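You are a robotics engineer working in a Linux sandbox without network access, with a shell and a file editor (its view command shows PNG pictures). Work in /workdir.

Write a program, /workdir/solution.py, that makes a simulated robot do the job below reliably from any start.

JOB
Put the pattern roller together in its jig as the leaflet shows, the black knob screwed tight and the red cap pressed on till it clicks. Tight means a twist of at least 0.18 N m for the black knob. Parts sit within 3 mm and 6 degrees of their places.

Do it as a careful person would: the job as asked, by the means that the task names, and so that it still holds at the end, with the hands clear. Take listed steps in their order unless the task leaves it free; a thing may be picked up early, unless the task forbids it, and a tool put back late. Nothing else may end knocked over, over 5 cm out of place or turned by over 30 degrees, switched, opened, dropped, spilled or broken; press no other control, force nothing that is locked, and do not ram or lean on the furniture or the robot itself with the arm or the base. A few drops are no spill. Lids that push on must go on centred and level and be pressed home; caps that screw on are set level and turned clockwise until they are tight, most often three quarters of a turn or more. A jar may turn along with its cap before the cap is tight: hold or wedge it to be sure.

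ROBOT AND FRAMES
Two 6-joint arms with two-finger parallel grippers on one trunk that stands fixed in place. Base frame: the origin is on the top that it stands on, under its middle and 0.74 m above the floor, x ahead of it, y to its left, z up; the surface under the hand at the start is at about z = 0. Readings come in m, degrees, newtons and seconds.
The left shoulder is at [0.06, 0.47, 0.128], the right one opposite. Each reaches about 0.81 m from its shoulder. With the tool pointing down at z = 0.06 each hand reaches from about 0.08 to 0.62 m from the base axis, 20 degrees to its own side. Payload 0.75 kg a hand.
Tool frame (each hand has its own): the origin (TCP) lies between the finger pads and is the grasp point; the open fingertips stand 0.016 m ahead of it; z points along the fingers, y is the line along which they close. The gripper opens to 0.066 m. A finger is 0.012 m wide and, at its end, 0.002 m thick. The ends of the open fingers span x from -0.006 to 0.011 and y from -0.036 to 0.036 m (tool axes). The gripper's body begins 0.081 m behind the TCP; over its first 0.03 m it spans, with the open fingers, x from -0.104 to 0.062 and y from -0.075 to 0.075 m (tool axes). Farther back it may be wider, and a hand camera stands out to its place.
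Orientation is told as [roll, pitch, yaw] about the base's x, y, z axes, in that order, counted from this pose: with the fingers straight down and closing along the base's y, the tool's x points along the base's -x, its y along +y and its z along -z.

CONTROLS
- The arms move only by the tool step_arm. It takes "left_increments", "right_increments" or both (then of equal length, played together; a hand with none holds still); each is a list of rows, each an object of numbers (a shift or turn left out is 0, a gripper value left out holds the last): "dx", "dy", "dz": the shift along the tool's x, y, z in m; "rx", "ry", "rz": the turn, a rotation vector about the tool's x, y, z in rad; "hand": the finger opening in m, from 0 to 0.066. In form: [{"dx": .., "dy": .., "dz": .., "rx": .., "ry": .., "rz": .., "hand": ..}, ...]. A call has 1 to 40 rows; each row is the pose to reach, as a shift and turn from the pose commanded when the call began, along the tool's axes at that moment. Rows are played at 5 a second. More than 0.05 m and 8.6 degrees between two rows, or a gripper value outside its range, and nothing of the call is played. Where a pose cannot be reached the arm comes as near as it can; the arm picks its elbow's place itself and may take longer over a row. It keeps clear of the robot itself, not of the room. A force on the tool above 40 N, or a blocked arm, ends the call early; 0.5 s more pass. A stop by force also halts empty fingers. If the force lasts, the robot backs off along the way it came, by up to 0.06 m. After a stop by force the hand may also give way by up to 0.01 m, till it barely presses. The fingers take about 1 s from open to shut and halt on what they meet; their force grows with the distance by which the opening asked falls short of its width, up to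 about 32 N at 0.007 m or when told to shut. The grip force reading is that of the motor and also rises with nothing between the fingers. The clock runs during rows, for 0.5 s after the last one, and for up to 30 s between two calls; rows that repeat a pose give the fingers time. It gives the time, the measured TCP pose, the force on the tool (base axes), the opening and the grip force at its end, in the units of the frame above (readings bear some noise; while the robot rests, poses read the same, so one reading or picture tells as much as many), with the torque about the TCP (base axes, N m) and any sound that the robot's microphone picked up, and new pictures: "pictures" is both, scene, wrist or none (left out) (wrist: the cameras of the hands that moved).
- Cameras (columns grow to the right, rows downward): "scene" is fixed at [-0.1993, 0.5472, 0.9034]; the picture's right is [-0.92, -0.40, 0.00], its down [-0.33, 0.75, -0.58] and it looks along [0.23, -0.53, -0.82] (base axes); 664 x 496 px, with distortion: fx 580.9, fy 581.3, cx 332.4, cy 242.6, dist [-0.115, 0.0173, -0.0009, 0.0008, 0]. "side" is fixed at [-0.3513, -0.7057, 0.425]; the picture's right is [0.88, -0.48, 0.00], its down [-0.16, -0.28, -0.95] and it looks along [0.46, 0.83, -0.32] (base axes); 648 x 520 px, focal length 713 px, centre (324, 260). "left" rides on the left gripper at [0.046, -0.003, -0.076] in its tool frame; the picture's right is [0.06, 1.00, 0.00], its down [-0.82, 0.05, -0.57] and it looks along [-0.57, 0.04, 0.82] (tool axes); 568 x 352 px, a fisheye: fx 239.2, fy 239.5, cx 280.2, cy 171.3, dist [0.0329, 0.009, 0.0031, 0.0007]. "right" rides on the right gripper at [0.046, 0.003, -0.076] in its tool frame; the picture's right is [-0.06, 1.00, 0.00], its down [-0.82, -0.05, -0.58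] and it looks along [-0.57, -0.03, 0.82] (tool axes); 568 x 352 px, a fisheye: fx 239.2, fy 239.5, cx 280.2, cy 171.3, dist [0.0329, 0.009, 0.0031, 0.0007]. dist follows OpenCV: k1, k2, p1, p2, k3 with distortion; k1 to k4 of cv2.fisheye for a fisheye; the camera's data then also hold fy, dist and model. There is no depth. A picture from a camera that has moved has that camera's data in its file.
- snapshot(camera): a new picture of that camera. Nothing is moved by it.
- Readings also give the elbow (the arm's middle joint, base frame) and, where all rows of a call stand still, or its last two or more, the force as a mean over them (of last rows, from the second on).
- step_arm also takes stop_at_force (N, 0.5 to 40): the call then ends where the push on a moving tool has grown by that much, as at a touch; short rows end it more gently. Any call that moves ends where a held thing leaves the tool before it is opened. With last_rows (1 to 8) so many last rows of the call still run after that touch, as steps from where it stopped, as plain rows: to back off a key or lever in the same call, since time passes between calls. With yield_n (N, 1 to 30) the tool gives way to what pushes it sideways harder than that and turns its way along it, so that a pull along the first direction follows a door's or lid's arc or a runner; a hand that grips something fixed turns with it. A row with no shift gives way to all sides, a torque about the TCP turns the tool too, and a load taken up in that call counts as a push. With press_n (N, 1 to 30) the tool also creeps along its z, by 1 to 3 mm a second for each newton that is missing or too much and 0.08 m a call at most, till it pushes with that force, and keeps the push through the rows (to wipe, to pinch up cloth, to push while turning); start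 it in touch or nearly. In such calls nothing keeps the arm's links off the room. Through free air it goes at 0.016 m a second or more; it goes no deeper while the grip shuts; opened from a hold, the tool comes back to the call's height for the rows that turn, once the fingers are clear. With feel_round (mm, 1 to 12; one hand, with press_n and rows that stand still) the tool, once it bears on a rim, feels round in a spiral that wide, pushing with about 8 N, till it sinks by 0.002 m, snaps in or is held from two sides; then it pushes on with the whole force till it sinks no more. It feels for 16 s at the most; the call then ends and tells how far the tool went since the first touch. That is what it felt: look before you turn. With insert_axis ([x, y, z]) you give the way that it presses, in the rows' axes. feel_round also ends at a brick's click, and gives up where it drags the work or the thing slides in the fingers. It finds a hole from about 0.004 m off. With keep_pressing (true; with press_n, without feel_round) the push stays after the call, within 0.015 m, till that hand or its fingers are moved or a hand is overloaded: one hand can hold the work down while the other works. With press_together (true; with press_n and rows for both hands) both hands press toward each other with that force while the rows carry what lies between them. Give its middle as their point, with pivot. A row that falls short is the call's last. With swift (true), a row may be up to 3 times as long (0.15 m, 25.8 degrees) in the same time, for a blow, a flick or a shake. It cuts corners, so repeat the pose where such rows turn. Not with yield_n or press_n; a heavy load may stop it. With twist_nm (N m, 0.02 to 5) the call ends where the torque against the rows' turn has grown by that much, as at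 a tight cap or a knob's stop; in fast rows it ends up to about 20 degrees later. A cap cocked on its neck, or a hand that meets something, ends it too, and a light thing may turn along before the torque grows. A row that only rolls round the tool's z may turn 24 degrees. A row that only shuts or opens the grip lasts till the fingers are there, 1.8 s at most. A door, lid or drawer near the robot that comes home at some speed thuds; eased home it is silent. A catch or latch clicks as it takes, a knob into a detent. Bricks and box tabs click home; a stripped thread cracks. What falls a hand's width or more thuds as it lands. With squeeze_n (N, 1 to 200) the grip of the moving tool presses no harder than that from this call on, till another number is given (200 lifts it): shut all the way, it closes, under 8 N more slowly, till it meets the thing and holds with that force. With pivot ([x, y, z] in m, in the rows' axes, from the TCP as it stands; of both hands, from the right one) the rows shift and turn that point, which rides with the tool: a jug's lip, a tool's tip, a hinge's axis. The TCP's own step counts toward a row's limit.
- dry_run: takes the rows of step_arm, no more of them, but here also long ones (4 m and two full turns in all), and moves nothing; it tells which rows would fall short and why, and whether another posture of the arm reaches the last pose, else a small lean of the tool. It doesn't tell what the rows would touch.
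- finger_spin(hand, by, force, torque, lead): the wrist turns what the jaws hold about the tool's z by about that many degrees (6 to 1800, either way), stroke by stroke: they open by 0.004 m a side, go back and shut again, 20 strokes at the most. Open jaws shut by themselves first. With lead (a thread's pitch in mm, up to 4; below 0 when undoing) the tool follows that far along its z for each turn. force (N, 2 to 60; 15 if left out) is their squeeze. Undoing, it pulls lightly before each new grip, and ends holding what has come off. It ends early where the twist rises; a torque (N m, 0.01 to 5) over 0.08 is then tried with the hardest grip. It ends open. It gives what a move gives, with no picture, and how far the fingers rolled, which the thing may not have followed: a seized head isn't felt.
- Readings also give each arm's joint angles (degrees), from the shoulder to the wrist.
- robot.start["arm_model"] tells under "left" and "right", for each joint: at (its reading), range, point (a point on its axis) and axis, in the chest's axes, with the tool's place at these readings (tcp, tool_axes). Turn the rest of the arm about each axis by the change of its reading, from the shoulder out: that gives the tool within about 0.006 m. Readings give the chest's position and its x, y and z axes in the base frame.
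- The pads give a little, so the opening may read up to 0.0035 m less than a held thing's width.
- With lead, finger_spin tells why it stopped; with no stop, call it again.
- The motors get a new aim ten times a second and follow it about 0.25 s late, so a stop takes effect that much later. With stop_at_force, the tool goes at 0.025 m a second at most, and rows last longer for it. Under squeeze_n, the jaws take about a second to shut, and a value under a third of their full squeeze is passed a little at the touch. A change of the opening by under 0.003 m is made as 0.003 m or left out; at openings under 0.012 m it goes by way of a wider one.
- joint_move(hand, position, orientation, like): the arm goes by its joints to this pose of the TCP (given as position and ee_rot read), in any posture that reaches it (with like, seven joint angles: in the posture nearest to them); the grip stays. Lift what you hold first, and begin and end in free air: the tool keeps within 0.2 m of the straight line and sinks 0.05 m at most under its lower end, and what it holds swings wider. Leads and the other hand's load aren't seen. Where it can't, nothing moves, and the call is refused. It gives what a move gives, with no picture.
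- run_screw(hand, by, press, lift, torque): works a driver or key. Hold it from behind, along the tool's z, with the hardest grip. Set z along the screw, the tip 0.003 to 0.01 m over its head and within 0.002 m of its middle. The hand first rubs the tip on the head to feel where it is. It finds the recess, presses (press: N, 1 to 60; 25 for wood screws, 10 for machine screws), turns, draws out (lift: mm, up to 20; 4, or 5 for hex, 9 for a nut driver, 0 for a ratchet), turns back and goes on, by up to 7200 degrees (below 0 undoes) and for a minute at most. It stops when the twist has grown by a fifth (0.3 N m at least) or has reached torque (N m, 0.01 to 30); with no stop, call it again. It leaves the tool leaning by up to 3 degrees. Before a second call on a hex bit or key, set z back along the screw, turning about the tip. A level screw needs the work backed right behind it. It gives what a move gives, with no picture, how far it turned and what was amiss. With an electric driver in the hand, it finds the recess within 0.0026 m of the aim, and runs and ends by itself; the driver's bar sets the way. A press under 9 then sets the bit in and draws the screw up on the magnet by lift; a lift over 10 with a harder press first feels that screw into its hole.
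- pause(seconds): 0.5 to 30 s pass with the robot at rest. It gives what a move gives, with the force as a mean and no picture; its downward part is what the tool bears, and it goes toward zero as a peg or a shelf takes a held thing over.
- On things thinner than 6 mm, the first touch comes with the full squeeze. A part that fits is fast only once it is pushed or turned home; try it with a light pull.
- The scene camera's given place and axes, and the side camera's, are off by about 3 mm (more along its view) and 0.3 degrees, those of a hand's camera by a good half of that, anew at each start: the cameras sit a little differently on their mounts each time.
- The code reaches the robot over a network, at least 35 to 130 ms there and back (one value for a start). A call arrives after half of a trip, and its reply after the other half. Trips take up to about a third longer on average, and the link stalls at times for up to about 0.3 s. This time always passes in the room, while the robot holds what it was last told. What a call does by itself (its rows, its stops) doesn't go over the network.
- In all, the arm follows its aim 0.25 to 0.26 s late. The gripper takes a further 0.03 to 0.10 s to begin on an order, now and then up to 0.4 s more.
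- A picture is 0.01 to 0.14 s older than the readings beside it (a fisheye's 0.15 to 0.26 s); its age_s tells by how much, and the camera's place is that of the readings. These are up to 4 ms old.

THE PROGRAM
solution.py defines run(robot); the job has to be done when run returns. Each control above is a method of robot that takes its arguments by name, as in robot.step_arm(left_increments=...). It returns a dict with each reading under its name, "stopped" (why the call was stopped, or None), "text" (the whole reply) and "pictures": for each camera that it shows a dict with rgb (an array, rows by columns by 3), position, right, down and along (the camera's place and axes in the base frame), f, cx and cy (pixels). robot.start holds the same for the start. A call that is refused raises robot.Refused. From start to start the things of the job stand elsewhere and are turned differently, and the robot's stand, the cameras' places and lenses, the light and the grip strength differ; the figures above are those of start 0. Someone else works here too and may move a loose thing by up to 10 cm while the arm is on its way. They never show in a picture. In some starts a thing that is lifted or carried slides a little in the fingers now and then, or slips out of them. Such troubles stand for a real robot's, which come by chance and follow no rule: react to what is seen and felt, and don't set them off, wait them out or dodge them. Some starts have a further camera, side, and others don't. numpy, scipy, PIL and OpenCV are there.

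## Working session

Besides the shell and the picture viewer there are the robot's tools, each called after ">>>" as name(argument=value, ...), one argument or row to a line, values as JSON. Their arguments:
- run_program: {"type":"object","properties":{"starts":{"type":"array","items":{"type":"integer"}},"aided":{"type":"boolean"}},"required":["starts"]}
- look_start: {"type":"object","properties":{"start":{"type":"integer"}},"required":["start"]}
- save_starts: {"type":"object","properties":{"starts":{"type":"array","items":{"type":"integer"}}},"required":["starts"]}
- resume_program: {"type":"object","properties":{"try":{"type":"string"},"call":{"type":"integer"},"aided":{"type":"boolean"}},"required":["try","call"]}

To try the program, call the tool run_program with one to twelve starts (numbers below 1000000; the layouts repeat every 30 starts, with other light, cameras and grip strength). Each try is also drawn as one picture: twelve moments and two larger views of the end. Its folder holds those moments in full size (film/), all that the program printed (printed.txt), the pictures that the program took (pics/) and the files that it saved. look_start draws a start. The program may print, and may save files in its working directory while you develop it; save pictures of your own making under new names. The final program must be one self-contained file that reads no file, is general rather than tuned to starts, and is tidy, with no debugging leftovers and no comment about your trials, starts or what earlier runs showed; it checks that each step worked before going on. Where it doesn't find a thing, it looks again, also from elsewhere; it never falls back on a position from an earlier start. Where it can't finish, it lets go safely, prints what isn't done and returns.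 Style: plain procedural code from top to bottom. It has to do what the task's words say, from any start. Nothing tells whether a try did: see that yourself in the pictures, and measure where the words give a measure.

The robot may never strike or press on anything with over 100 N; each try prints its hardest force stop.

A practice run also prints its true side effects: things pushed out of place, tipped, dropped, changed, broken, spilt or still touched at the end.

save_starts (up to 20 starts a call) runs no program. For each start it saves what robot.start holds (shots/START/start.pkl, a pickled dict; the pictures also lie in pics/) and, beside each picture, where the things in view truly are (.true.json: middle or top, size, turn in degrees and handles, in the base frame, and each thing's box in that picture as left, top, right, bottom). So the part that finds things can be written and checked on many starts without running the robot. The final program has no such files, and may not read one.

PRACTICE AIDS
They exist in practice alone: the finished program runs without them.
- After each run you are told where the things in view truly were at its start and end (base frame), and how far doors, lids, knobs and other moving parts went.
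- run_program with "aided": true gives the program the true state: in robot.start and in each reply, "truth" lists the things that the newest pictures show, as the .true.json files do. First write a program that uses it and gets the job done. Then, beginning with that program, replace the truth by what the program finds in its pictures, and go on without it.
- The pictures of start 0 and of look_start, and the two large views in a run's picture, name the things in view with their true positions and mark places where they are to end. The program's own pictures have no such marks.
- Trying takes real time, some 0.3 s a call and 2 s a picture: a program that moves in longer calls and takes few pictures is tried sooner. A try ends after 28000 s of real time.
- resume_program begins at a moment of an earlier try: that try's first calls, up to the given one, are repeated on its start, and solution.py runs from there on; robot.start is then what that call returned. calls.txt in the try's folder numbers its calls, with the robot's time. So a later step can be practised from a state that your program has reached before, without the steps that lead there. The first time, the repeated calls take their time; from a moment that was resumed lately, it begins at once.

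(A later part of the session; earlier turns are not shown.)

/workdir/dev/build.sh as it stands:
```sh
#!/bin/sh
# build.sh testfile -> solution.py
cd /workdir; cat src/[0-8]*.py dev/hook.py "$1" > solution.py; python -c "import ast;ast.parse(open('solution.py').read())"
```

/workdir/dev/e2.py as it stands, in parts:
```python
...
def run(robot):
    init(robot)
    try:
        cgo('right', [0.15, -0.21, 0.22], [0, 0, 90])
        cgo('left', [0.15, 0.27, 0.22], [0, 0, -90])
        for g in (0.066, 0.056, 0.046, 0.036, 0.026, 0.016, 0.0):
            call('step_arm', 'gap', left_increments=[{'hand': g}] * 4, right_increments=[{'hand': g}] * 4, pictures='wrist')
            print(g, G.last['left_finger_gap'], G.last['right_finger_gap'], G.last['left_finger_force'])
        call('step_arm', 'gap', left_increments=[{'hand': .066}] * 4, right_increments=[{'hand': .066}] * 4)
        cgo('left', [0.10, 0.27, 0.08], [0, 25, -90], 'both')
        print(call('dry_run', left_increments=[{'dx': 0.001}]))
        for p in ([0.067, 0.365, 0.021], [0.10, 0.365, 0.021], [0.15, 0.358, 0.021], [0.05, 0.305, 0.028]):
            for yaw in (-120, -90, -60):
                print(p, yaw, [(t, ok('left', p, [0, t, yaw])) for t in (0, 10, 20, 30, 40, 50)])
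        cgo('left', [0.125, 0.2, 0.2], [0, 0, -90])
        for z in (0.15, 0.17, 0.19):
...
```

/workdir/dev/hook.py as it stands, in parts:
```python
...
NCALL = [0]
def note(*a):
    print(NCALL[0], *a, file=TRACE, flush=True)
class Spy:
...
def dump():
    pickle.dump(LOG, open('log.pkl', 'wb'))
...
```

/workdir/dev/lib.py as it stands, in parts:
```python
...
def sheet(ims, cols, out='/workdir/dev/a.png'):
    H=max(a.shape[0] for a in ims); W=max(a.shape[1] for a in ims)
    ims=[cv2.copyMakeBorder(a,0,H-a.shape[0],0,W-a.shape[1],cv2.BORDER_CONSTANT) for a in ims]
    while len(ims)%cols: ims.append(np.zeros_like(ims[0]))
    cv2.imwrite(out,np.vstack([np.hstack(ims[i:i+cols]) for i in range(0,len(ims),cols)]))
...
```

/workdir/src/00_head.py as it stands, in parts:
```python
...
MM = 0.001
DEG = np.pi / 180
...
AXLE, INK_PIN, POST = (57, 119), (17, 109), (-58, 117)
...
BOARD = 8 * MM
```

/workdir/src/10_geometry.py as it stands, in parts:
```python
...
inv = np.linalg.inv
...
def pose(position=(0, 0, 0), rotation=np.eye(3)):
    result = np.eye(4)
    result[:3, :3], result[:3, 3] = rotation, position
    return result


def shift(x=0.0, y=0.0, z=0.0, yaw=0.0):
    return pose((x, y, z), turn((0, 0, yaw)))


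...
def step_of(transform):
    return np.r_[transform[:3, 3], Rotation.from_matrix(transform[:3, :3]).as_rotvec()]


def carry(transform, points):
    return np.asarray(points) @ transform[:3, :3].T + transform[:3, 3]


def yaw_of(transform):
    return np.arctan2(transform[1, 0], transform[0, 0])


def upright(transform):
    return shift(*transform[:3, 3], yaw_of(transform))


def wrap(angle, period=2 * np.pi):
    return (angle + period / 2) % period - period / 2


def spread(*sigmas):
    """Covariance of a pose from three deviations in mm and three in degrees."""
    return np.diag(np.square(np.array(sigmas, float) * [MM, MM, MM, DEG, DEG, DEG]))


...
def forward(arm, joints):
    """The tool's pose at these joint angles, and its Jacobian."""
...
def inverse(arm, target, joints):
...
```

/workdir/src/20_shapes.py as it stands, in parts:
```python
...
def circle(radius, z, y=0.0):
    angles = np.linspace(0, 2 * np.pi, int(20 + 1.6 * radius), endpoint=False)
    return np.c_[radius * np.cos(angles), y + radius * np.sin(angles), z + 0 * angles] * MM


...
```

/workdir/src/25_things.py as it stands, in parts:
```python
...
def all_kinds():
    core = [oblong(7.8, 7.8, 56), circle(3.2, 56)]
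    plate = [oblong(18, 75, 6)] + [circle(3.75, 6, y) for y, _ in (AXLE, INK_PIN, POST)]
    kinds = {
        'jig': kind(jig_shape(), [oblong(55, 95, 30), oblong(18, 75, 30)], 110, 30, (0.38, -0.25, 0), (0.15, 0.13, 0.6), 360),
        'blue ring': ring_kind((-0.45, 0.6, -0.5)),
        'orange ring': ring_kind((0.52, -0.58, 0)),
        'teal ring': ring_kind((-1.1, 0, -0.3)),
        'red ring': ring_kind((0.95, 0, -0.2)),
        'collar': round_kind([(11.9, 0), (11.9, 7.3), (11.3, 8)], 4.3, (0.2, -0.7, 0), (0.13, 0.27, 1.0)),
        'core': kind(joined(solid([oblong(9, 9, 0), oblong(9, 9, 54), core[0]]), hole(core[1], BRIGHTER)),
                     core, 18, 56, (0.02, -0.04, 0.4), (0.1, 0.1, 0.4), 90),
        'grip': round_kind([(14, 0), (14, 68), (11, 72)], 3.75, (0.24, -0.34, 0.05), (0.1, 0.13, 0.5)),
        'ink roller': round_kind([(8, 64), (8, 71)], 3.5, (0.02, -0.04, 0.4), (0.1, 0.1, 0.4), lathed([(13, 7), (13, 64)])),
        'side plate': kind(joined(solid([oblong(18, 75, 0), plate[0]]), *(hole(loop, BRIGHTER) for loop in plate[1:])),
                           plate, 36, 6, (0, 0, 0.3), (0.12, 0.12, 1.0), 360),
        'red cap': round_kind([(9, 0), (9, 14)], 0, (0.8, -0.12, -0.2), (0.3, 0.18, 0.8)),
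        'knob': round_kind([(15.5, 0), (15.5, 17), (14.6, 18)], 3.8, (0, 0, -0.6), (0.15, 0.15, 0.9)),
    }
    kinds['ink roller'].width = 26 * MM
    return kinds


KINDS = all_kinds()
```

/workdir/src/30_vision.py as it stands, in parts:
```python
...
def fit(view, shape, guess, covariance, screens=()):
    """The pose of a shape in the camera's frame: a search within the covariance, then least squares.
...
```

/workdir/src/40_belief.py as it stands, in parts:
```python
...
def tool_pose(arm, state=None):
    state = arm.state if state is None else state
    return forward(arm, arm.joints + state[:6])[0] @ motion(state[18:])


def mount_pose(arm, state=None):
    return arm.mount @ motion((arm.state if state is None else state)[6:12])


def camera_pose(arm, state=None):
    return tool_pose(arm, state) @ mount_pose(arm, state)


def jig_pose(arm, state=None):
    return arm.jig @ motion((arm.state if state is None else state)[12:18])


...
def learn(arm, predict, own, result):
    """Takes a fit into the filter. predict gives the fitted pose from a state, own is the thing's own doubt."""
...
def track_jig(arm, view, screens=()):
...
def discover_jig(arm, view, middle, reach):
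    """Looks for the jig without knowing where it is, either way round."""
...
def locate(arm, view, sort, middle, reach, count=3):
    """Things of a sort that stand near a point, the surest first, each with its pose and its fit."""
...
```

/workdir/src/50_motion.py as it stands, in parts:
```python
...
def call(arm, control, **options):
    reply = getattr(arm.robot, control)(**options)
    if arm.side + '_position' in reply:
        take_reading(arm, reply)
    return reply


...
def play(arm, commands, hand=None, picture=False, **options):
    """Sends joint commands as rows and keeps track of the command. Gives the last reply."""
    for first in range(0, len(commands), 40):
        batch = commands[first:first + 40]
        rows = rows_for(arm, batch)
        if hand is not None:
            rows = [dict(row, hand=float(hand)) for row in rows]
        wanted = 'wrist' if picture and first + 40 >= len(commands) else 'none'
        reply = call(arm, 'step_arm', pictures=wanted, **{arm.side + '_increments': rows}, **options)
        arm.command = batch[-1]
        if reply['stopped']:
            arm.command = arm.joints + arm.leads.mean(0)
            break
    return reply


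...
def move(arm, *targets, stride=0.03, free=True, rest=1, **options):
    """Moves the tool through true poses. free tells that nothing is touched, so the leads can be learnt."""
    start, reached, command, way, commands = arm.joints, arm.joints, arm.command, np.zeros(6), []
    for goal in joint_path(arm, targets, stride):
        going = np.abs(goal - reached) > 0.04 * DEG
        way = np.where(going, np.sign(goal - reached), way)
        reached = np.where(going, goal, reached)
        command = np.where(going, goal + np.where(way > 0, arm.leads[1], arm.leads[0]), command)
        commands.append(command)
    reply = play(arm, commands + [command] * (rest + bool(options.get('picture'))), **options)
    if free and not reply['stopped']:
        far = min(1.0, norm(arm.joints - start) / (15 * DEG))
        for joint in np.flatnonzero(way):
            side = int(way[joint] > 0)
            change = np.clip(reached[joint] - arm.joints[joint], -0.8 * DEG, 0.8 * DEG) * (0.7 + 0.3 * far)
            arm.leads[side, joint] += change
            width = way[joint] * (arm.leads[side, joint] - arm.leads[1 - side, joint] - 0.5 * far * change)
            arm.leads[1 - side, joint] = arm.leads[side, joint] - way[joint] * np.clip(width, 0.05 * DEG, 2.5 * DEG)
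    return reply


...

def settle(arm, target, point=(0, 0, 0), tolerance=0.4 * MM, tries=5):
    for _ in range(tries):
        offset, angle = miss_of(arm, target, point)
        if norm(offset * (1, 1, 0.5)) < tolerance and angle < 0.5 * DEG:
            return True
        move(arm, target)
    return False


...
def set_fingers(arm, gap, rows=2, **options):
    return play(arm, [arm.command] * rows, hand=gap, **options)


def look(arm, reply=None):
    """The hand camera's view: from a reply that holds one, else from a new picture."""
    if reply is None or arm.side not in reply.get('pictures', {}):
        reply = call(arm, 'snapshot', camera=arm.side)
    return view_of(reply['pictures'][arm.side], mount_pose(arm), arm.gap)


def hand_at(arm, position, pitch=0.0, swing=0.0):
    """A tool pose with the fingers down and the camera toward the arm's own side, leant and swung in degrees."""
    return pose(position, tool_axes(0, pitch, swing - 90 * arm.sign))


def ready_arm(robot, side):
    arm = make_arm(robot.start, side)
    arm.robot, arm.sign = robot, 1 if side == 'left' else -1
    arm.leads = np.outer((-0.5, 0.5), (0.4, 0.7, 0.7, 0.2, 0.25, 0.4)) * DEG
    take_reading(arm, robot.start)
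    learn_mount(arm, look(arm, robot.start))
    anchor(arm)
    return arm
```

>>> run_program(
  starts=[0],
  aided=true,
)

```text
start 0: the program ran to its end; ended at 69 s after 128 calls; force stops 0; side effects: none; picture: runs/009_start0/film.png
truly, at the start (base frame, m): blue wave ring middle [0.139, 0.207, 0.015], turned -95.0 degrees; orange diamond ring middle [0.051, 0.3, 0.015], turned -83.0 degrees; teal bubble ring middle [0.146, 0.292, 0.015], turned -71.0 degrees; red zigzag ring middle [0.044, 0.215, 0.015], turned -59.0 degrees; brass collar middle [0.079, 0.359, 0.012], turned 85.0 degrees; brass collar middle [0.129, 0.355, 0.012], turned 85.0 degrees; square core middle [0.145, -0.128, 0.036], turned -92.0 degrees; ink roller middle [0.143, -0.193, 0.044], turned -92.0 degrees; wooden grip middle [0.141, -0.258, 0.044], turned -92.0 degrees; side plate middle [0.019, -0.189, 0.019], turned -92.0 degrees; black knob middle [0.082, -0.231, 0.017], turned 88.0 degrees; red axle cap middle [0.084, -0.151, 0.016], turned 88.0 degrees; pattern roller leaflet middle [0.406, 0.001, 0.133], turned -92.0 degrees; roller frame middle [0.125, 0.03, 0.072], turned -90.0 degrees; roller jig middle [0.125, 0.03, 0.015], turned -90.0 degrees; teal t-shirt middle [0.509, 0.553, 0.03], its own corners (two of the hem, then the upper outer ends) [[0.543, 0.542, 0.002], [0.534, 0.484, 0.002], [0.553, 0.521, 0.023], [0.474, 0.553, 0.002]], the middle of its top edge [0.476, 0.49, 0.003], 21% lying open
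truly, at the end (base frame, m): blue wave ring middle [0.139, 0.207, 0.015], turned -95.0 degrees; orange diamond ring middle [0.051, 0.3, 0.015], turned -83.0 degrees; teal bubble ring middle [0.146, 0.292, 0.015], turned -71.0 degrees; red zigzag ring middle [0.044, 0.215, 0.015], turned -59.0 degrees; brass collar middle [0.079, 0.359, 0.012], turned 85.0 degrees; brass collar middle [0.129, 0.355, 0.012], turned 85.0 degrees; square core middle [0.145, -0.128, 0.036], turned -92.0 degrees; ink roller middle [0.143, -0.193, 0.044], turned -92.0 degrees; wooden grip middle [0.141, -0.258, 0.044], turned -92.0 degrees; side plate middle [0.019, -0.189, 0.019], turned -92.0 degrees; black knob middle [0.082, -0.231, 0.017], turned 88.0 degrees; red axle cap middle [0.084, -0.151, 0.016], turned 88.0 degrees; ring board middle [0.094, 0.274, 0.004], turned -95.0 degrees; roller parts board middle [0.081, -0.191, 0.011], turned -92.0 degrees; roller frame middle [0.125, 0.03, 0.072], turned -90.0 degrees; roller jig middle [0.125, 0.03, 0.015], turned -90.0 degrees
```

```bash
cd /workdir; grep -v "^[0-9]* *\(left\|right\|chest\|time_s\)" runs/009_start0/trace.txt | cut -c1-220
```

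```text
3 move right [ 170. -240.  240.] miss [-0.9 -0.5 -4.8] 1.28 F [1.4, 1.8, -0.5] lo [-0.16 -0.99 -0.54 -0.24 -0.24 -0.12] hi [ 0.28  0.03 -0.03 -0.19 -0.1   0.24]
4 move left [170. 260. 240.] miss [ 0.6  1.6 -5.2] 0.81 F [2.4, -2.3, 1.6] lo [ 0.02 -0.59 -0.75 -0.19  0.2   0.04] hi [ 0.65  0.23 -0.45 -0.08  0.29  0.32]
5 move left [140. 110. 230.] miss [-1.4  0.9 -5. ] 0.91 F [-1.1, 4.5, -2.6] lo [-0.09 -0.77 -1.29 -0.12  0.2  -0.08] hi [ 0.43 -0.14 -0.72 -0.05  0.29  0.09]
5 jig 0.9560723514211886
6 move left [143.81  82.31 189.99] miss [-0.82 -1.62  0.7 ] 0.49 F [-2.9, 6.0, -2.3] lo [-0.36 -0.96 -0.6  -0.02 -0.19 -0.01] hi [ 0.29 -0.51 -0.38  0.16 -0.14  0.22]
6 track 0.9887005649717514 350 [ 0.8   0.51 -0.56 -2.44  0.28 -1.46] [124.83  30.07  -0.01  -0.     0.01   0.46]
7 move left [123.81  82.31 199.99] miss [ 0.61 -1.16 -1.6 ] 0.40 F [1.0, -6.2, 0.7] lo [-0.33 -1.26 -0.57 -0.   -0.   -0.36] hi [ 0.3  -0.66 -0.31  0.19  0.05  0.05]
7 track 0.96 336 [ 0.83  0.43 -0.39 -2.39  0.23 -1.39] [124.64  30.77   0.08   0.     0.01   0.56]
8 move left [123.81  72.31 164.99] miss [-0.75  1.72  0.58] 0.15 F [-0.1, 6.2, -2.1] lo [-0.35 -1.11 -0.86 -0.1  -0.1  -0.4 ] hi [ 0.28 -0.36 -0.46  0.15 -0.05 -0.03]
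8 track 0.9361702127659575 352 [ 0.78  0.44 -0.46 -2.43  0.34 -1.41] [124.68  31.     0.17   0.01   0.01   0.5 ]
9 move left [124.68  88.   150.17] miss [ 0.82 -0.81 -0.74] 0.24 F [1.0, -6.4, 0.7] lo [-0.31 -1.35 -0.82  0.   -0.17 -0.25] hi [ 0.29 -0.42 -0.26  0.17 -0.07  0.01]
10 move left [124.68  88.   150.17] miss [ 0.23  0.09 -0.33] 0.18 F [3.1, -6.8, 0.4] lo [-0.31 -1.41 -0.82  0.   -0.24 -0.25] hi [ 0.27 -0.42 -0.23  0.25 -0.07  0.01]
11 move left [126.68  88.   150.17] miss [-0.69  0.03 -0.18] 0.37 F [0.6, -6.4, -0.4] lo [-0.29 -1.41 -0.82 -0.   -0.03 -0.06] hi [ 0.27 -0.42 -0.23  0.07  0.02  0.02]
12 move left [126.68  88.   150.17] miss [-0.36  1.32 -0.35] 0.13 F [-0.5, 3.7, -1.5] lo [-0.29 -1.41 -1.05 -0.08 -0.03 -0.06] hi [ 0.27 -0.29 -0.23  0.07  0.07  0.03]
13 move left [126.68  88.   150.17] miss [ 0.02 -0.07  0.64] 0.12 F [-1.7, 4.9, -0.9] lo [-0.29 -1.41 -0.99 -0.16 -0.04 -0.06] hi [ 0.27 -0.26 -0.23  0.07  0.01  0.03]
14 move left [126.68  88.   150.17] miss [ 0.52 -0.18  0.05] 0.06 F [0.8, -0.5, 1.0] lo [-0.29 -1.41 -0.99 -0.17 -0.02 -0.06] hi [ 0.33 -0.26 -0.2   0.07  0.03  0.07]
15 move left [126.68  88.   150.17] miss [ 0.52 -0.08 -0.15] 0.07 F [-0.2, 0.3, 2.5] lo [-0.29 -1.41 -0.99 -0.17 -0.02 -0.06] hi [ 0.38 -0.26 -0.2   0.07  0.03  0.09]
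16 move left [126.68  88.   150.17] miss [-0.96  0.29 -0.31] 0.48 F [1.2, -3.6, -1.0] lo [-0.3  -1.46 -0.99 -0.17 -0.15 -0.06] hi [ 0.2  -0.26 -0.18  0.07  0.03  0.09]
17 move left [124.68  90.   150.17] miss [ 0.75 -0.82  0.09] 0.41 F [1.4, -6.5, 1.4] lo [-0.3  -1.68 -0.98 -0.17 -0.39 -0.06] hi [ 0.2  -0.26  0.12  0.23  0.02  0.21]
18 move left [124.68  90.   150.17] miss [-0.75  0.61  0.26] 0.31 F [2.0, -6.6, 1.2] lo [-0.3  -1.46 -1.   -0.17 -0.18 -0.06] hi [ 0.2  -0.26 -0.13  0.13  0.03  0.14]
19 move left [124.68  90.   150.17] miss [-0.35 -0.   -0.43] 0.05 F [0.0, 5.9, -2.6] lo [-0.3  -1.46 -1.02 -0.17 -0.18 -0.12] hi [ 0.2  -0.28 -0.13  0.13  0.06  0.13]
20 move left [124.68  90.   150.17] miss [ 0.84 -0.51 -0.51] 0.21 F [-0.8, 4.0, -0.1] lo [-0.28 -1.46 -1.01 -0.17 -0.18 -0.09] hi [ 0.2  -0.28 -0.13  0.13  0.06  0.13]
21 move left [124.68  90.   150.17] miss [-0.56 -0.59  0.65] 0.18 F [0.2, 0.9, -2.5] lo [-0.28 -1.48 -1.01 -0.17 -0.18 -0.09] hi [ 0.2  -0.28 -0.13  0.05 -0.    0.03]
22 move left [124.68  90.   150.17] miss [0.34 0.08 0.49] 0.33 F [1.5, -5.9, 0.0] lo [-0.28 -1.48 -1.02 -0.06  0.   -0.16] hi [ 0.2  -0.28 -0.26  0.05  0.05  0.03]
23 move left [124.68  88.   140.17] miss [-0.04  0.1   0.14] 0.09 F [-0.2, 0.1, 2.0] lo [-0.28 -1.48 -1.02 -0.06  0.04 -0.16] hi [ 0.2  -0.23 -0.3   0.03  0.09  0.03]
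24 move left [123.68  87.   140.17] miss [ 0.16  0.68 -0.45] 0.22 F [-0.4, 5.6, -1.3] lo [-0.28 -1.48 -1.1  -0.06  0.03 -0.16] hi [ 0.19 -0.21 -0.3   0.03  0.08 -0.11]
25 move left [123.68  87.   140.17] miss [ 0.14 -0.43 -0.25] 0.21 F [-0.9, 3.6, -1.3] lo [-0.28 -1.48 -1.11 -0.06  0.03 -0.29] hi [ 0.19 -0.21 -0.3   0.15  0.08 -0.11]
26 move left [123.68  87.   140.17] miss [-0.16 -0.71 -0.27] 0.05 F [-1.0, 5.4, -1.2] lo [-0.31 -1.48 -1.11 -0.06  0.01 -0.29] hi [ 0.19 -0.21 -0.3   0.14  0.06 -0.11]
27 move left [123.68  87.   140.17] miss [-0.15 -0.41 -0.17] 0.19 F [0.2, -6.0, 0.9] lo [-0.31 -1.6  -1.11 -0.06  0.01 -0.29] hi [ 0.19 -0.22 -0.17  0.14  0.06 -0.11]
28 move left [123.68  87.   140.17] miss [-0.15 -0.31 -0.07] 0.19 F [1.3, -7.3, 0.1] lo [-0.31 -1.69 -1.11 -0.06 -0.11 -0.29] hi [ 0.19 -0.22 -0.05  0.14  0.06 -0.04]
29 move left [123.68  87.   140.17] miss [-0.06  0.18  0.94] 0.28 F [0.3, -6.5, 0.0] lo [-0.31 -1.51 -1.11 -0.06  0.02 -0.29] hi [ 0.19 -0.21 -0.16  0.14  0.07 -0.04]
30 move left [124.68  88.   130.17] miss [-1.2   0.18  0.12] 0.35 F [-0.7, -0.6, 1.9] lo [-0.43 -1.52 -1.1  -0.06 -0.28 -0.35] hi [ 0.19 -0.31 -0.01  0.14  0.05 -0.04]
31 move left [124.68  88.   130.17] miss [0.09 1.29 0.02] 0.21 F [0.3, -6.4, 0.0] lo [-0.38 -1.29 -1.11 -0.06 -0.09 -0.18] hi [ 0.19 -0.3  -0.32  0.14  0.06 -0.04]
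32 move left [124.68  88.   130.17] miss [0.68 0.06 1.15] 0.45 F [-1.1, 5.0, -2.2] lo [-0.38 -1.28 -1.24  0.09 -0.09 -0.18] hi [ 0.19 -0.09 -0.32  0.14  0.25 -0.07]
33 move left [124.68  88.   130.17] miss [-0.11 -0.51  0.22] 0.24 F [-1.6, 5.7, -0.2] lo [-0.38 -1.29 -1.    0.09 -0.1  -0.2 ] hi [ 0.19 -0.25 -0.31  0.14 -0.   -0.07]
34 move left [124.68  88.   130.17] miss [-0.13  0.09 -0.89] 0.15 F [1.8, -6.1, 0.0] lo [-0.38 -1.28 -1.    0.09  0.07 -0.2 ] hi [ 0.19 -0.25 -0.45  0.14  0.12 -0.07]
35 move left [124.68  88.   130.17] miss [-0.41  0.79 -0.88] 0.18 F [0.0, -0.5, -2.6] lo [-0.38 -1.28 -1.14  0.07  0.07 -0.2 ] hi [ 0.19 -0.25 -0.45  0.14  0.15 -0.  ]
36 move left [124.68  88.   200.17] miss [ 0.13 -0.39 -1.09] 0.27 F [0.9, -0.2, -2.2] lo [-0.38 -1.47 -1.11  0.07  0.08 -0.35] hi [ 0.19 -0.34 -0.43  0.14  0.17 -0.29]
37 move left [124.68  88.   200.17] miss [-0.56 -0.1   0.61] 0.20 F [0.8, -0.6, -3.5] lo [-0.38 -1.39 -1.11  0.07  0.08 -0.5 ] hi [ 0.19 -0.34 -0.43  0.16  0.17 -0.3 ]
38 move left [124.68  88.   200.17] miss [-0.27 -0.39  0.29] 0.28 F [-1.4, 5.5, -2.0] lo [-0.39 -1.39 -1.11  0.07  0.08 -0.32] hi [ 0.18 -0.37 -0.43  0.16  0.14 -0.27]
39 move left [124.68  88.   200.17] miss [ 0.34 -0.18  0.39] 0.19 F [1.3, -4.7, 0.5] lo [-0.39 -1.4  -1.11  0.03  0.04 -0.32] hi [ 0.18 -0.37 -0.36  0.16  0.14 -0.09]
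40 move left [124.68  88.   200.17] miss [ 0.24 -0.08  0.5 ] 0.19 F [1.6, -3.9, 0.7] lo [-0.39 -1.4  -1.11 -0.01 -0.01 -0.32] hi [ 0.23 -0.37 -0.29  0.16  0.14  0.08]
41 move left [124.68  88.   200.17] miss [ 0.14 -0.08  0.6 ] 0.19 F [2.7, -5.0, -0.3] lo [-0.39 -1.4  -1.11 -0.05 -0.07 -0.32] hi [ 0.26 -0.37 -0.22  0.16  0.14  0.23]
42 move left [110. 270. 160.] miss [-1.25  0.26  2.39] 0.70 F [-0.1, -3.3, 1.2] lo [-0.61 -0.7  -1.12 -0.16 -0.06 -0.52] hi [ 0.15 -0.02 -0.25  0.1   0.14  0.13]
42 [(array([128.33, 355.55,  10.13]), np.float64(0.93)), (array([ 78.44, 359.99,   6.1 ]), np.float64(0.79)), (array([140.01, 205.68,   7.31]), np.float64(0.05))]
49 [128.33 355.55] 0 [0, 0, 0, 1, 0, 0]
55 [128.33 355.55] 10 [0, 1, 1, 1, 1, 1]
61 [128.33 355.55] 20 [0, 1, 1, 1, 1, 1]
67 [128.33 355.55] 25 [1, 1, 1, 1, 1, 1]
73 [128.33 355.55] 30 [1, 1, 1, 1, 1, 1]
79 [128.33 355.55] 35 [1, 1, 1, 1, 1, 1]
85 [128.33 355.55] 40 [1, 1, 1, 1, 1, 1]
92 [ 78.44 359.99] 0 [0, 0, 0, 0, 0, 0]
98 [ 78.44 359.99] 10 [0, 0, 0, 0, 0, 0]
104 [ 78.44 359.99] 20 [0, 0, 1, 1, 0, 0]
110 [ 78.44 359.99] 25 [0, 0, 1, 1, 0, 0]
116 [ 78.44 359.99] 30 [0, 0, 1, 1, 1, 0]
122 [ 78.44 359.99] 35 [0, 0, 1, 1, 1, 1]
128 [ 78.44 359.99] 40 [0, 1, 1, 1, 1, 1]
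128 every row is in reach
```

```bash
cd /workdir; cat > dev/t2.py <<'EOF'
def run(robot):
    robot = Spy(robot); D = []
    try:
        left, right = ready_arm(robot, 'left'), ready_arm(robot, 'right')
        move(right, hand_at(right, (0.17, -0.24, 0.24)))
        move(left, hand_at(left, (0.17, 0.26, 0.24)))
        arm = left
        r = move(arm, hand_at(arm, (0.14, 0.11, 0.23), 5), picture=True)
        f = discover_jig(arm, look(arm, r), np.array([0.15, 0, 0]), 0.2)
        r = move(arm, hand_at(arm, jig_pose(arm)[:3, 3] + (0, .057, .17)), picture=True); track_jig(arm, look(arm, r))
        c0 = arm.command.copy()
        def rec(tag, c, r):
            T = None
            if r.get('pictures'):
                T = fit(look(arm, r), KINDS['jig'].shape, inv(camera_pose(arm)) @ jig_pose(arm), spread(1, 1, 1, .3, .3, .3)).pose
            D.append((tag, c.copy(), arm.joints.copy(), T, r['left_contact_force'], r['time_s']))
        for j, n in ((0, 8), (1, 14), (2, 12), (4, 6), (3, 5), (5, 6)):
            for k in list(range(1, n + 1)) + list(range(n - 1, -n - 1, -1)) + list(range(-n + 1, 1)):
                c = c0.copy(); c[j] += k * .1 * DEG
                rec(j, c, play(arm, [c] * 2, picture=(j in (0, 1))))
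        for j in (1, 0):
            c = c0.copy(); c[j] += 2 * DEG
            rec('step%d' % j, c, play(arm, [c]))
            for i in range(6): rec('step%d' % j, c, call(arm, 'pause', seconds=0.5 if i < 4 else 5))
            rec('back', c0, play(arm, [c0] * 3))
        pickle.dump((D, {k: v for k, v in vars(arm).items() if k != 'robot'}), open('d.pkl', 'wb'))
    finally:
        pass
EOF
dev/build.sh dev/t2.py
```

```text
(no output)
```

>>> run_program(
  starts=[0],
)

```text
start 0: the program ran to its end; ended at 254 s after 226 calls; force stops 0; side effects: none; picture: runs/010_start0/film.png
truly, at the start (base frame, m): blue wave ring middle [0.139, 0.207, 0.015], turned -95.0 degrees; orange diamond ring middle [0.051, 0.3, 0.015], turned -83.0 degrees; teal bubble ring middle [0.146, 0.292, 0.015], turned -71.0 degrees; red zigzag ring middle [0.044, 0.215, 0.015], turned -59.0 degrees; brass collar middle [0.079, 0.359, 0.012], turned 85.0 degrees; brass collar middle [0.129, 0.355, 0.012], turned 85.0 degrees; square core middle [0.145, -0.128, 0.036], turned -92.0 degrees; ink roller middle [0.143, -0.193, 0.044], turned -92.0 degrees; wooden grip middle [0.141, -0.258, 0.044], turned -92.0 degrees; side plate middle [0.019, -0.189, 0.019], turned -92.0 degrees; black knob middle [0.082, -0.231, 0.017], turned 88.0 degrees; red axle cap middle [0.084, -0.151, 0.016], turned 88.0 degrees; pattern roller leaflet middle [0.406, 0.001, 0.133], turned -92.0 degrees; roller frame middle [0.125, 0.03, 0.072], turned -90.0 degrees; roller jig middle [0.125, 0.03, 0.015], turned -90.0 degrees; teal t-shirt middle [0.509, 0.553, 0.03], its own corners (two of the hem, then the upper outer ends) [[0.543, 0.542, 0.002], [0.534, 0.484, 0.002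], [0.553, 0.521, 0.023], [0.474, 0.553, 0.002]], the middle of its top edge [0.476, 0.49, 0.003], 21% lying open
truly, at the end (base frame, m): blue wave ring middle [0.139, 0.207, 0.015], turned -95.0 degrees; orange diamond ring middle [0.051, 0.3, 0.015], turned -83.0 degrees; teal bubble ring middle [0.146, 0.292, 0.015], turned -71.0 degrees; red zigzag ring middle [0.044, 0.215, 0.015], turned -59.0 degrees; brass collar middle [0.079, 0.359, 0.012], turned 85.0 degrees; brass collar middle [0.129, 0.355, 0.012], turned 85.0 degrees; square core middle [0.145, -0.128, 0.036], turned -92.0 degrees; ink roller middle [0.143, -0.193, 0.044], turned -92.0 degrees; wooden grip middle [0.141, -0.258, 0.044], turned -92.0 degrees; side plate middle [0.019, -0.189, 0.019], turned -92.0 degrees; black knob middle [0.082, -0.231, 0.017], turned 88.0 degrees; red axle cap middle [0.084, -0.151, 0.016], turned 88.0 degrees; roller frame middle [0.125, 0.03, 0.072], turned -90.0 degrees; roller jig middle [0.125, 0.03, 0.015], turned -90.0 degrees; ring board middle [0.094, 0.274, 0.004], turned -95.0 degrees; roller parts board middle [0.081, -0.191, 0.011], turned -92.0 degrees
```

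```bash
cd /workdir; cat >> dev/lib.py <<'EOF'
def plot(series, W=620, H=420, title=''):
    im=np.full((H,W,3),255,np.uint8); allx=np.concatenate([s[0] for s in series]); ally=np.concatenate([s[1] for s in series])
    x0,x1,y0,y1=allx.min(),allx.max()+1e-9,ally.min(),ally.max()+1e-9
    f=lambda x,y:(int(45+(x-x0)/(x1-x0)*(W-55)),int(H-25-(y-y0)/(y1-y0)*(H-45)))
    for y in np.linspace(y0,y1,6): cv2.line(im,f(x0,y),f(x1,y),(230,230,230)); cv2.putText(im,'%.2f'%y,(0,f(x0,y)[1]),0,.4,(0,0,0))
    for x in np.linspace(x0,x1,5): cv2.putText(im,'%.2f'%x,(f(x,y0)[0]-25,H-5),0,.4,(0,0,0))
    for (x,y),c in zip(series,[(0,0,220),(0,150,0),(220,0,0),(0,160,220),(200,0,200),(0,0,0),(128,128,128)]):
        P=np.array([f(a,b) for a,b in zip(x,y)]); cv2.polylines(im,[P],False,c,1,cv2.LINE_AA)
        for p in P: cv2.circle(im,tuple(map(int,p)),2,c,-1)
    cv2.putText(im,title,(60,15),0,.5,(0,0,0)); return im
EOF
cat > dev/h1.py <<'EOF'
exec(open('/workdir/dev/lib.py').read())
D,a=pickle.load(open('runs/010_start0/d.pkl','rb')); arm=SimpleNamespace(**a); ims=[]
for j in (0,1,2,4):
    d=[x for x in D if x[0]==j]; c=np.array([x[1] for x in d])/DEG; q=np.array([x[2] for x in d])/DEG; n=np.arange(len(d))
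    S=[(n,c[:,j]-c[-1,j]),(n,q[:,j]-c[-1,j])]
    if d[0][3] is not None:
        qt=np.array([inverse(arm,jig_pose(arm)@inv(x[3])@inv(mount_pose(arm)),x[2])-arm.state[:6] for x in d])/DEG
        S.append((n,qt[:,j]-c[-1,j])); print(j,'read-vision std',(q-qt).std(0),'read std',q.std(0),'vision std',qt.std(0))
        P=np.array([forward(arm,x*DEG)[0][:3,3] for x in q]); Pt=np.array([forward(arm,x*DEG)[0][:3,3] for x in qt]); print('  mm',(P-Pt).std(0)*1000)
    ims.append(plot(S,title='j%d cmd/read/vision'%(j+1)))
    if j<2: ims.append(plot([(n,q[:,k]-q[0,k]) for k in range(6) if k!=j],title='others'))
sheet(ims,3)
for x in D:
    if isinstance(x[0],str): print(x[0],(x[1]-x[2])/DEG,x[5])
EOF
python dev/h1.py
```

```text
0 read-vision std [0.02 0.05 0.07 0.03 0.06 0.05] read std [0.43 0.05 0.09 0.06 0.11 0.12] vision std [0.43 0.06 0.11 0.08 0.13 0.1 ]
  mm [0.13 0.15 0.12]
1 read-vision std [0.02 0.05 0.09 0.04 0.08 0.04] read std [0.07 0.65 0.13 0.05 0.16 0.06] vision std [0.08 0.63 0.15 0.05 0.19 0.06]
  mm [0.09 0.21 0.19]
step1 [ 0.05 -0.14 -0.57 -0.04  0.12  0.2 ] 220.2
step1 [ 0.04 -0.23 -0.51 -0.03  0.06  0.09] 221.2
step1 [ 0.04 -0.23 -0.52 -0.03  0.07  0.09] 222.2
step1 [ 0.04 -0.24 -0.53 -0.03  0.09  0.09] 223.3
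step1 [ 0.02 -0.26 -0.56 -0.03  0.14  0.07] 224.3
step1 [ 0.   -0.32 -0.57 -0.02  0.12  0.05] 229.9
step1 [ 0.1  -0.35 -0.66 -0.11  0.21  0.17] 235.4
back [ 0.06 -1.7  -0.37 -0.06 -0.41  0.19] 236.6
step0 [ 0.1  -1.45 -0.35  0.04 -0.06  0.04] 237.3
step0 [ 0.1  -1.44 -0.33  0.04 -0.08  0.04] 238.4
step0 [ 0.09 -1.44 -0.32  0.04 -0.09  0.02] 239.4
step0 [ 0.1  -1.37 -0.37  0.02 -0.01  0.03] 240.5
step0 [ 0.1  -1.36 -0.36  0.02 -0.03  0.03] 241.5
step0 [ 0.07 -1.2  -0.48  0.01  0.02  0.01] 247.1
step0 [ 0.1  -1.18 -0.35  0.01 -0.12  0.04] 252.6
back [-0.23 -1.17 -0.37  0.03 -0.22  0.1 ] 253.8
```

View /workdir/dev/a.png

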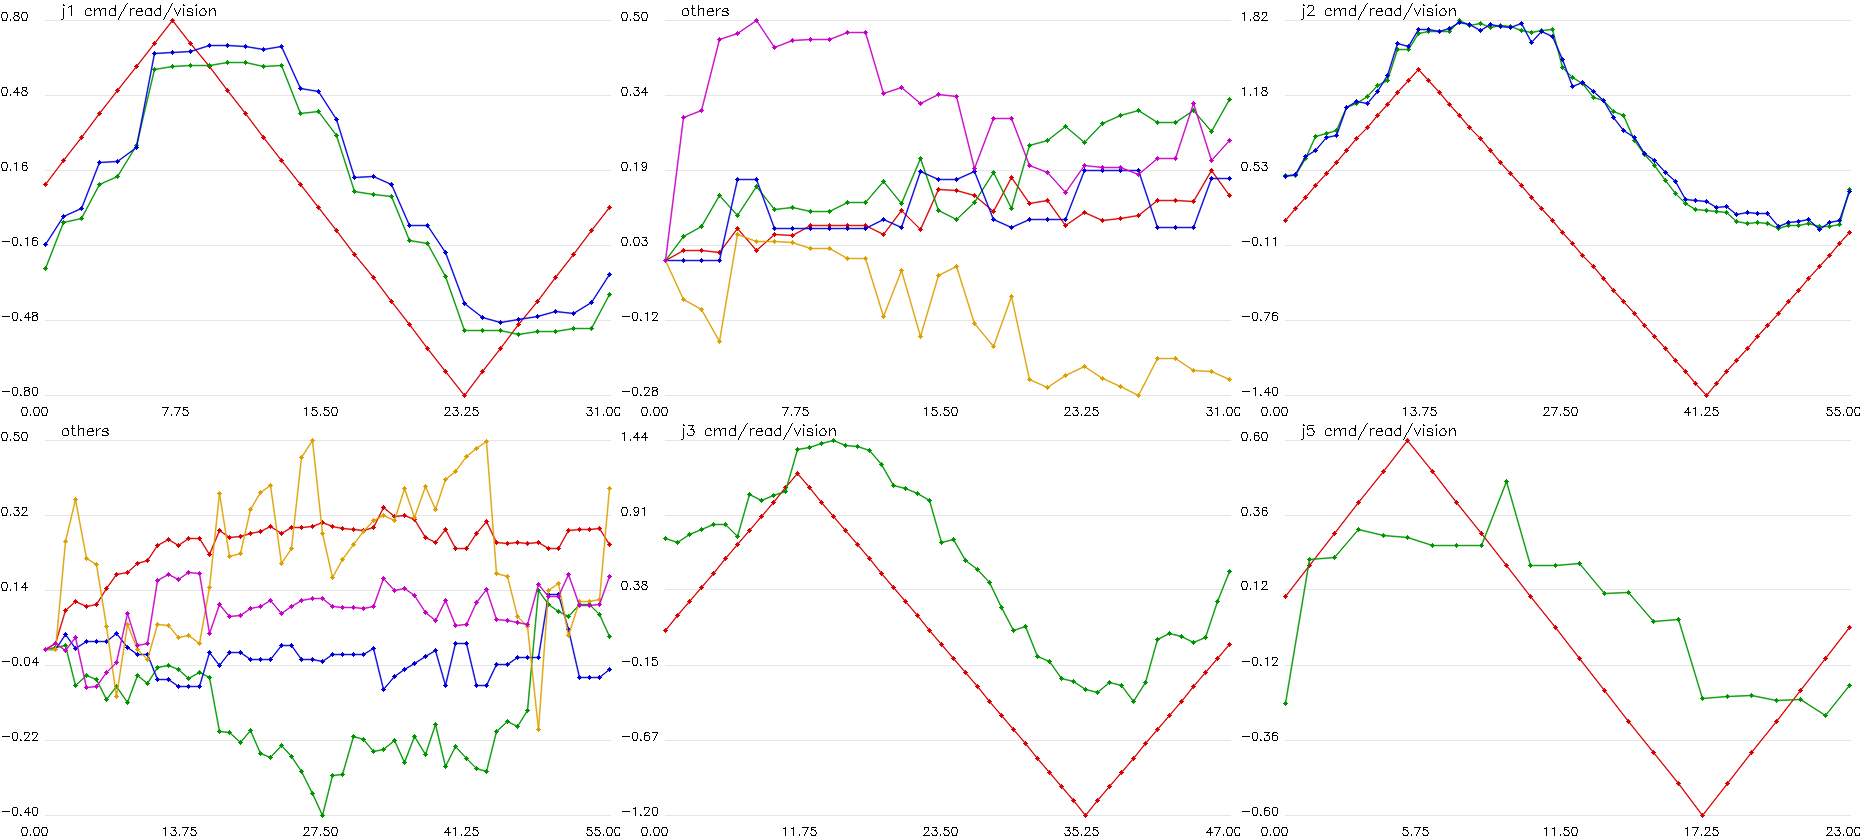

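```bash
cd /workdir
python - <<'EOF'
s=open('/workdir/src/50_motion.py').read()
s=s.replace("* (0.7 + 0.3 * far)","* (0.35 + 0.65 * far)").replace("tolerance=0.4 * MM, tries=5","tolerance=0.6 * MM, tries=4").replace("angle < 0.5 * DEG","angle < 0.7 * DEG")
s=s.replace("np.outer((-0.5, 0.5), (0.4, 0.7, 0.7, 0.2, 0.25, 0.4)) * DEG","(np.outer((-0.5, 0.5), (0.45, 0.8, 0.7, 0.15, 0.2, 0.3)) + (0, -0.4, -0.4, 0, 0, 0)) * DEG")
open('/workdir/src/50_motion.py','w').write(s)
EOF
cat > dev/t3.py <<'EOF'
def save(name, view, fits):
    S = 2; im = cv2.resize(np.ascontiguousarray(view.lens['rgb'][:, :, ::-1]), None, fx=S, fy=S, interpolation=cv2.INTER_CUBIC)
    for f in fits:
        if not f.count: continue
        for q, m, w in zip(f.edges.pixels, f.miss, f.found):
            cv2.circle(im, (int(((q[0] + .5) * S - .5) * 16), int(((q[1] + .5) * S - .5) * 16)), 10, (0, 255, 0) if abs(m) < 1 and w > .25 else (0, 0, 255), -1, cv2.LINE_AA, 4)
    cv2.imwrite('v%03d_%s.png' % (NCALL[0], name.replace(' ', '')), im[:600, 270:-270])

def calibrate(arm):
    s = arm.sign
    r = move(arm, hand_at(arm, (0.14, 0.03 + s * 0.08, 0.23), 5), picture=True)
    f = discover_jig(arm, look(arm, r), np.array([0.15, 0, 0]), 0.2); note('jig', f.share)
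    c = jig_pose(arm)[:3, 3]
    for d, pitch, swing in (((0.02, s * 0.05, 0.19), 15, 30), ((0, s * 0.05, 0.2), -12, -30), ((0, s * 0.04, 0.165), 0, 0)):
        r = move(arm, hand_at(arm, c + d, pitch, swing), picture=True); f = track_jig(arm, look(arm, r)); note('track', f.share, f.count, arm.state[:6] / DEG, step_of(jig_pose(arm)) * U)

PLACED = []
def screens_of(arm):
    back = inv(camera_pose(arm))
    return [(sort.shape, back @ jig_pose(arm) @ where) for sort, where in PLACED]

def see_load(arm, view):
    load = arm.load
    f = fit(view, load.sort.shape, inv(mount_pose(arm)) @ load.pose, load.doubt)
    new = mount_pose(arm) @ f.pose
    note('load', '%.2f/%d' % (f.share, f.count), 'step', step_of(inv(load.pose) @ new) * U, 'at', carry(new, (0, 0, 0)) * 1000, 'gap', arm.gap)
    if f.share > .5: load.pose = new; load.doubt = inv(inv(load.doubt) + f.information) + spread(.15, .15, .1, .1, .1, .1 if load.sort.period else .001)
    return f

def pick(arm, name, near, z, depth, pitch, swing=None, index=0):
    sort = KINDS[name]
    r = move(arm, hand_at(arm, (near[0], near[1], 0.17), 10), picture=True, hand=.066); v = look(arm, r)
    found = locate(arm, v, sort, (*near, z), 0.13)
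    if name == 'collar': found = sorted([t for t in found if t.merit > .5], key=lambda t: -t.pose[0, 3])
    thing = found[0]; note('found', name, thing.pose[:3, 3] * 1000, yaw_of(thing.pose) / DEG, thing.merit)
    gap = min(.066, sort.width + 12 * MM)
    def grasp(thing):
        sw = wrap(yaw_of(thing.pose), np.pi / 2) / DEG if sort.period else swing
        T = hand_at(arm, (0, 0, 0), pitch, sw); T[:3, 3] = (*thing.pose[:2, 3], z + depth) - T[:3, :3] @ (3.75 * MM, 0, 16 * MM)
        return T
    for up in (sort.height - depth + .04, sort.height - depth + .008):
        r = move(arm, shift(z=up) @ grasp(thing), hand=gap, picture=True); v = look(arm, r)
        thing = locate(arm, v, sort, (*thing.pose[:2, 3], z), 0.015, 1)[0]; save('hover' + name, v, [thing.fit])
        learn(arm, thing.predict, thing.own, thing.fit); thing.pose = camera_pose(arm) @ thing.fit.pose
        note('near', thing.pose[:3, 3] * 1000, yaw_of(thing.pose) / DEG, thing.merit)
    T = grasp(thing); settle(arm, shift(z=up) @ T, tolerance=1.5 * MM); move(arm, T, stride=.01); settle(arm, T, tolerance=1 * MM)
    stand = upright(thing.pose); stand[2, 3] = z
    before = tool_pose(arm)
    r = set_fingers(arm, 0, 6); note('shut', arm.gap, r[arm.side + '_finger_force'], 'moved', step_of(inv(before) @ tool_pose(arm)) * U)
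    stand = upright(thing.pose); stand[2, 3] = z
    if not sort.period: stand = shift(*stand[:3, 3], yaw_of(T) - arm.sign * np.pi / 2)
    held = inv(tool_pose(arm)) @ stand; held[1, 3] = 0
    arm.load = SimpleNamespace(sort=sort, pose=held, doubt=spread(.7, .7, .4, .7, .7, 1.5 if sort.period else .01))
    r = move(arm, shift(z=.03) @ tool_pose(arm), stride=.012, picture=True); v = look(arm, r); save('lift' + name, v, [see_load(arm, v)])

def thread(arm, pin, seat, top=None):
    load = arm.load; top = (top or pin[1]) * MM; y = pin[0] * MM
    def target(z, off=(0, 0)):
        J = jig_pose(arm) @ shift(off[0], y + off[1], z)
        options = [J @ shift(yaw=k * np.pi / 2) @ inv(load.pose) for k in range(4)]
        return max(options, key=lambda T: arm.sign * T[1, 0])
    here = tool_pose(arm); lift = .147 - (here @ load.pose)[2, 3]
    r = move(arm, shift(z=max(lift, 0)) @ here, target(.147), picture=True)
    for z in (top + .01, None):
        v = look(arm, r); f = see_load(arm, v); g = track_jig(arm, v, screens_of(arm) + [(load.sort.shape, f.pose)]); note('jig', g.share, g.count); save('over', v, [f, g])
        if z: r = move(arm, target(z), stride=.01, picture=True)
    move(arm, target(top + 2 * MM), stride=.005); settle(arm, target(top + 2 * MM), load.pose[:3, 3])
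    def where(): return step_of(inv(jig_pose(arm) @ shift(0, y, 0)) @ tool_pose(arm) @ load.pose) * U
    z = top + 2 * MM
    while z > seat * MM - 1.9 * MM:
        z = max(z - (5 if z > top - 7 * MM else 15) * MM, seat * MM - 2 * MM)
        r = move(arm, target(z), stride=.006, free=False); w = where(); note('  down', '%.1f' % (z * 1000), w)
        if w[2] - z * 1000 > 3.5 and w[2] > seat + 2:
            note('BLOCKED')
            r = call(arm, 'step_arm', **{arm.side + '_increments': [{}] * 10}, press_n=6, feel_round=4, insert_axis=(-tool_pose(arm)[2, :3]).tolist(), pictures='wrist')
            arm.command = arm.joints + arm.leads.mean(0); note('felt', where(), r['text'].split('\n')[-3:]); z = where()[2] * MM
            if z > top - 2 * MM: raise RuntimeError('blocked')
    v = look(arm); f = see_load(arm, v); g = track_jig(arm, v, screens_of(arm) + [(load.sort.shape, f.pose)]); save('seat', v, [f, g]); note('seated', where())
    set_fingers(arm, min(.066, load.sort.width + 10 * MM), 4)
    PLACED.append((load.sort, shift(0, y, seat * MM))); arm.load = None
    here = tool_pose(arm); r = move(arm, shift(z=.165 - here[2, 3]) @ here, picture=True, stride=.02)

def run(robot):
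    robot = Spy(robot)
    try:
        left, right = ready_arm(robot, 'left'), ready_arm(robot, 'right')
        move(right, hand_at(right, (0.17, -0.24, 0.24)))
        move(left, hand_at(left, (0.17, 0.26, 0.24)))
        calibrate(left); move(left, hand_at(left, (0.14, 0.27, 0.2)))
        calibrate(right); move(right, hand_at(right, (0.14, -0.2, 0.2)))
        pick(left, 'collar', (.1, .28), BOARD, 2.5 * MM, 10, 15); thread(left, AXLE, 31); move(left, hand_at(left, (0.14, 0.27, 0.2)))
        pick(right, 'core', (.11, -.17), BOARD, 36 * MM, -18); thread(right, AXLE, 39); move(right, hand_at(right, (0.14, -0.2, 0.2)))
        for i, name in enumerate(('blue ring', 'orange ring')):
            pick(left, name, (.1, .26), BOARD, 4 * MM, 0); thread(left, AXLE, 39 + 14 * i, 95)
    finally:
        dump()
EOF
dev/build.sh dev/t3.py
```

```text
(no output)
```

>>> run_program(
  starts=[0],
  aided=true,
)

```text
start 0: the program ran to its end; ended at 236 s after 100 calls; force stops 0; side effects: none; picture: runs/011_start0/film.png
truly, at the start (base frame, m): blue wave ring middle [0.139, 0.207, 0.015], turned -95.0 degrees; orange diamond ring middle [0.051, 0.3, 0.015], turned -83.0 degrees; teal bubble ring middle [0.146, 0.292, 0.015], turned -71.0 degrees; red zigzag ring middle [0.044, 0.215, 0.015], turned -59.0 degrees; brass collar middle [0.079, 0.359, 0.012], turned 85.0 degrees; brass collar middle [0.129, 0.355, 0.012], turned 85.0 degrees; square core middle [0.145, -0.128, 0.036], turned -92.0 degrees; ink roller middle [0.143, -0.193, 0.044], turned -92.0 degrees; wooden grip middle [0.141, -0.258, 0.044], turned -92.0 degrees; side plate middle [0.019, -0.189, 0.019], turned -92.0 degrees; black knob middle [0.082, -0.231, 0.017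], turned 88.0 degrees; red axle cap middle [0.084, -0.151, 0.016], turned 88.0 degrees; pattern roller leaflet middle [0.406, 0.001, 0.133], turned -92.0 degrees; roller frame middle [0.125, 0.03, 0.072], turned -90.0 degrees; roller jig middle [0.125, 0.03, 0.015], turned -90.0 degrees; teal t-shirt middle [0.509, 0.553, 0.03], its own corners (two of the hem, then the upper outer ends) [[0.543, 0.542, 0.002], [0.534, 0.484, 0.002], [0.553, 0.521, 0.023], [0.474, 0.553, 0.002]], the middle of its top edge [0.476, 0.49, 0.003], 21% lying open
truly, at the end (base frame, m): blue wave ring middle [0.123, 0.082, 0.046], turned -94.0 degrees; orange diamond ring middle [0.123, 0.082, 0.059], turned -95.0 degrees; teal bubble ring middle [0.101, 0.264, 0.015], turned -72.0 degrees; red zigzag ring middle [0.044, 0.215, 0.015], turned -59.0 degrees; brass collar middle [0.079, 0.359, 0.012], turned 85.0 degrees; square core middle [0.123, 0.082, 0.067], turned -95.0 degrees; ink roller middle [0.143, -0.194, 0.044], turned -92.0 degrees; wooden grip middle [0.141, -0.259, 0.044], turned -92.0 degrees; side plate middle [0.019, -0.19, 0.019], turned -92.0 degrees; black knob middle [0.082, -0.232, 0.017], turned 88.0 degrees; red axle cap middle [0.084, -0.152, 0.016], turned 88.0 degrees; roller frame middle [0.123, 0.024, 0.072], turned -90.0 degrees; roller jig middle [0.123, 0.025, 0.015], turned -90.0 degrees; roller parts board middle [0.081, -0.192, 0.011], turned -92.0 degrees; ring board middle [0.094, 0.274, 0.004], turned -95.0 degrees; pattern roller leaflet middle [0.406, 0.001, 0.133], turned -92.0 degrees
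```

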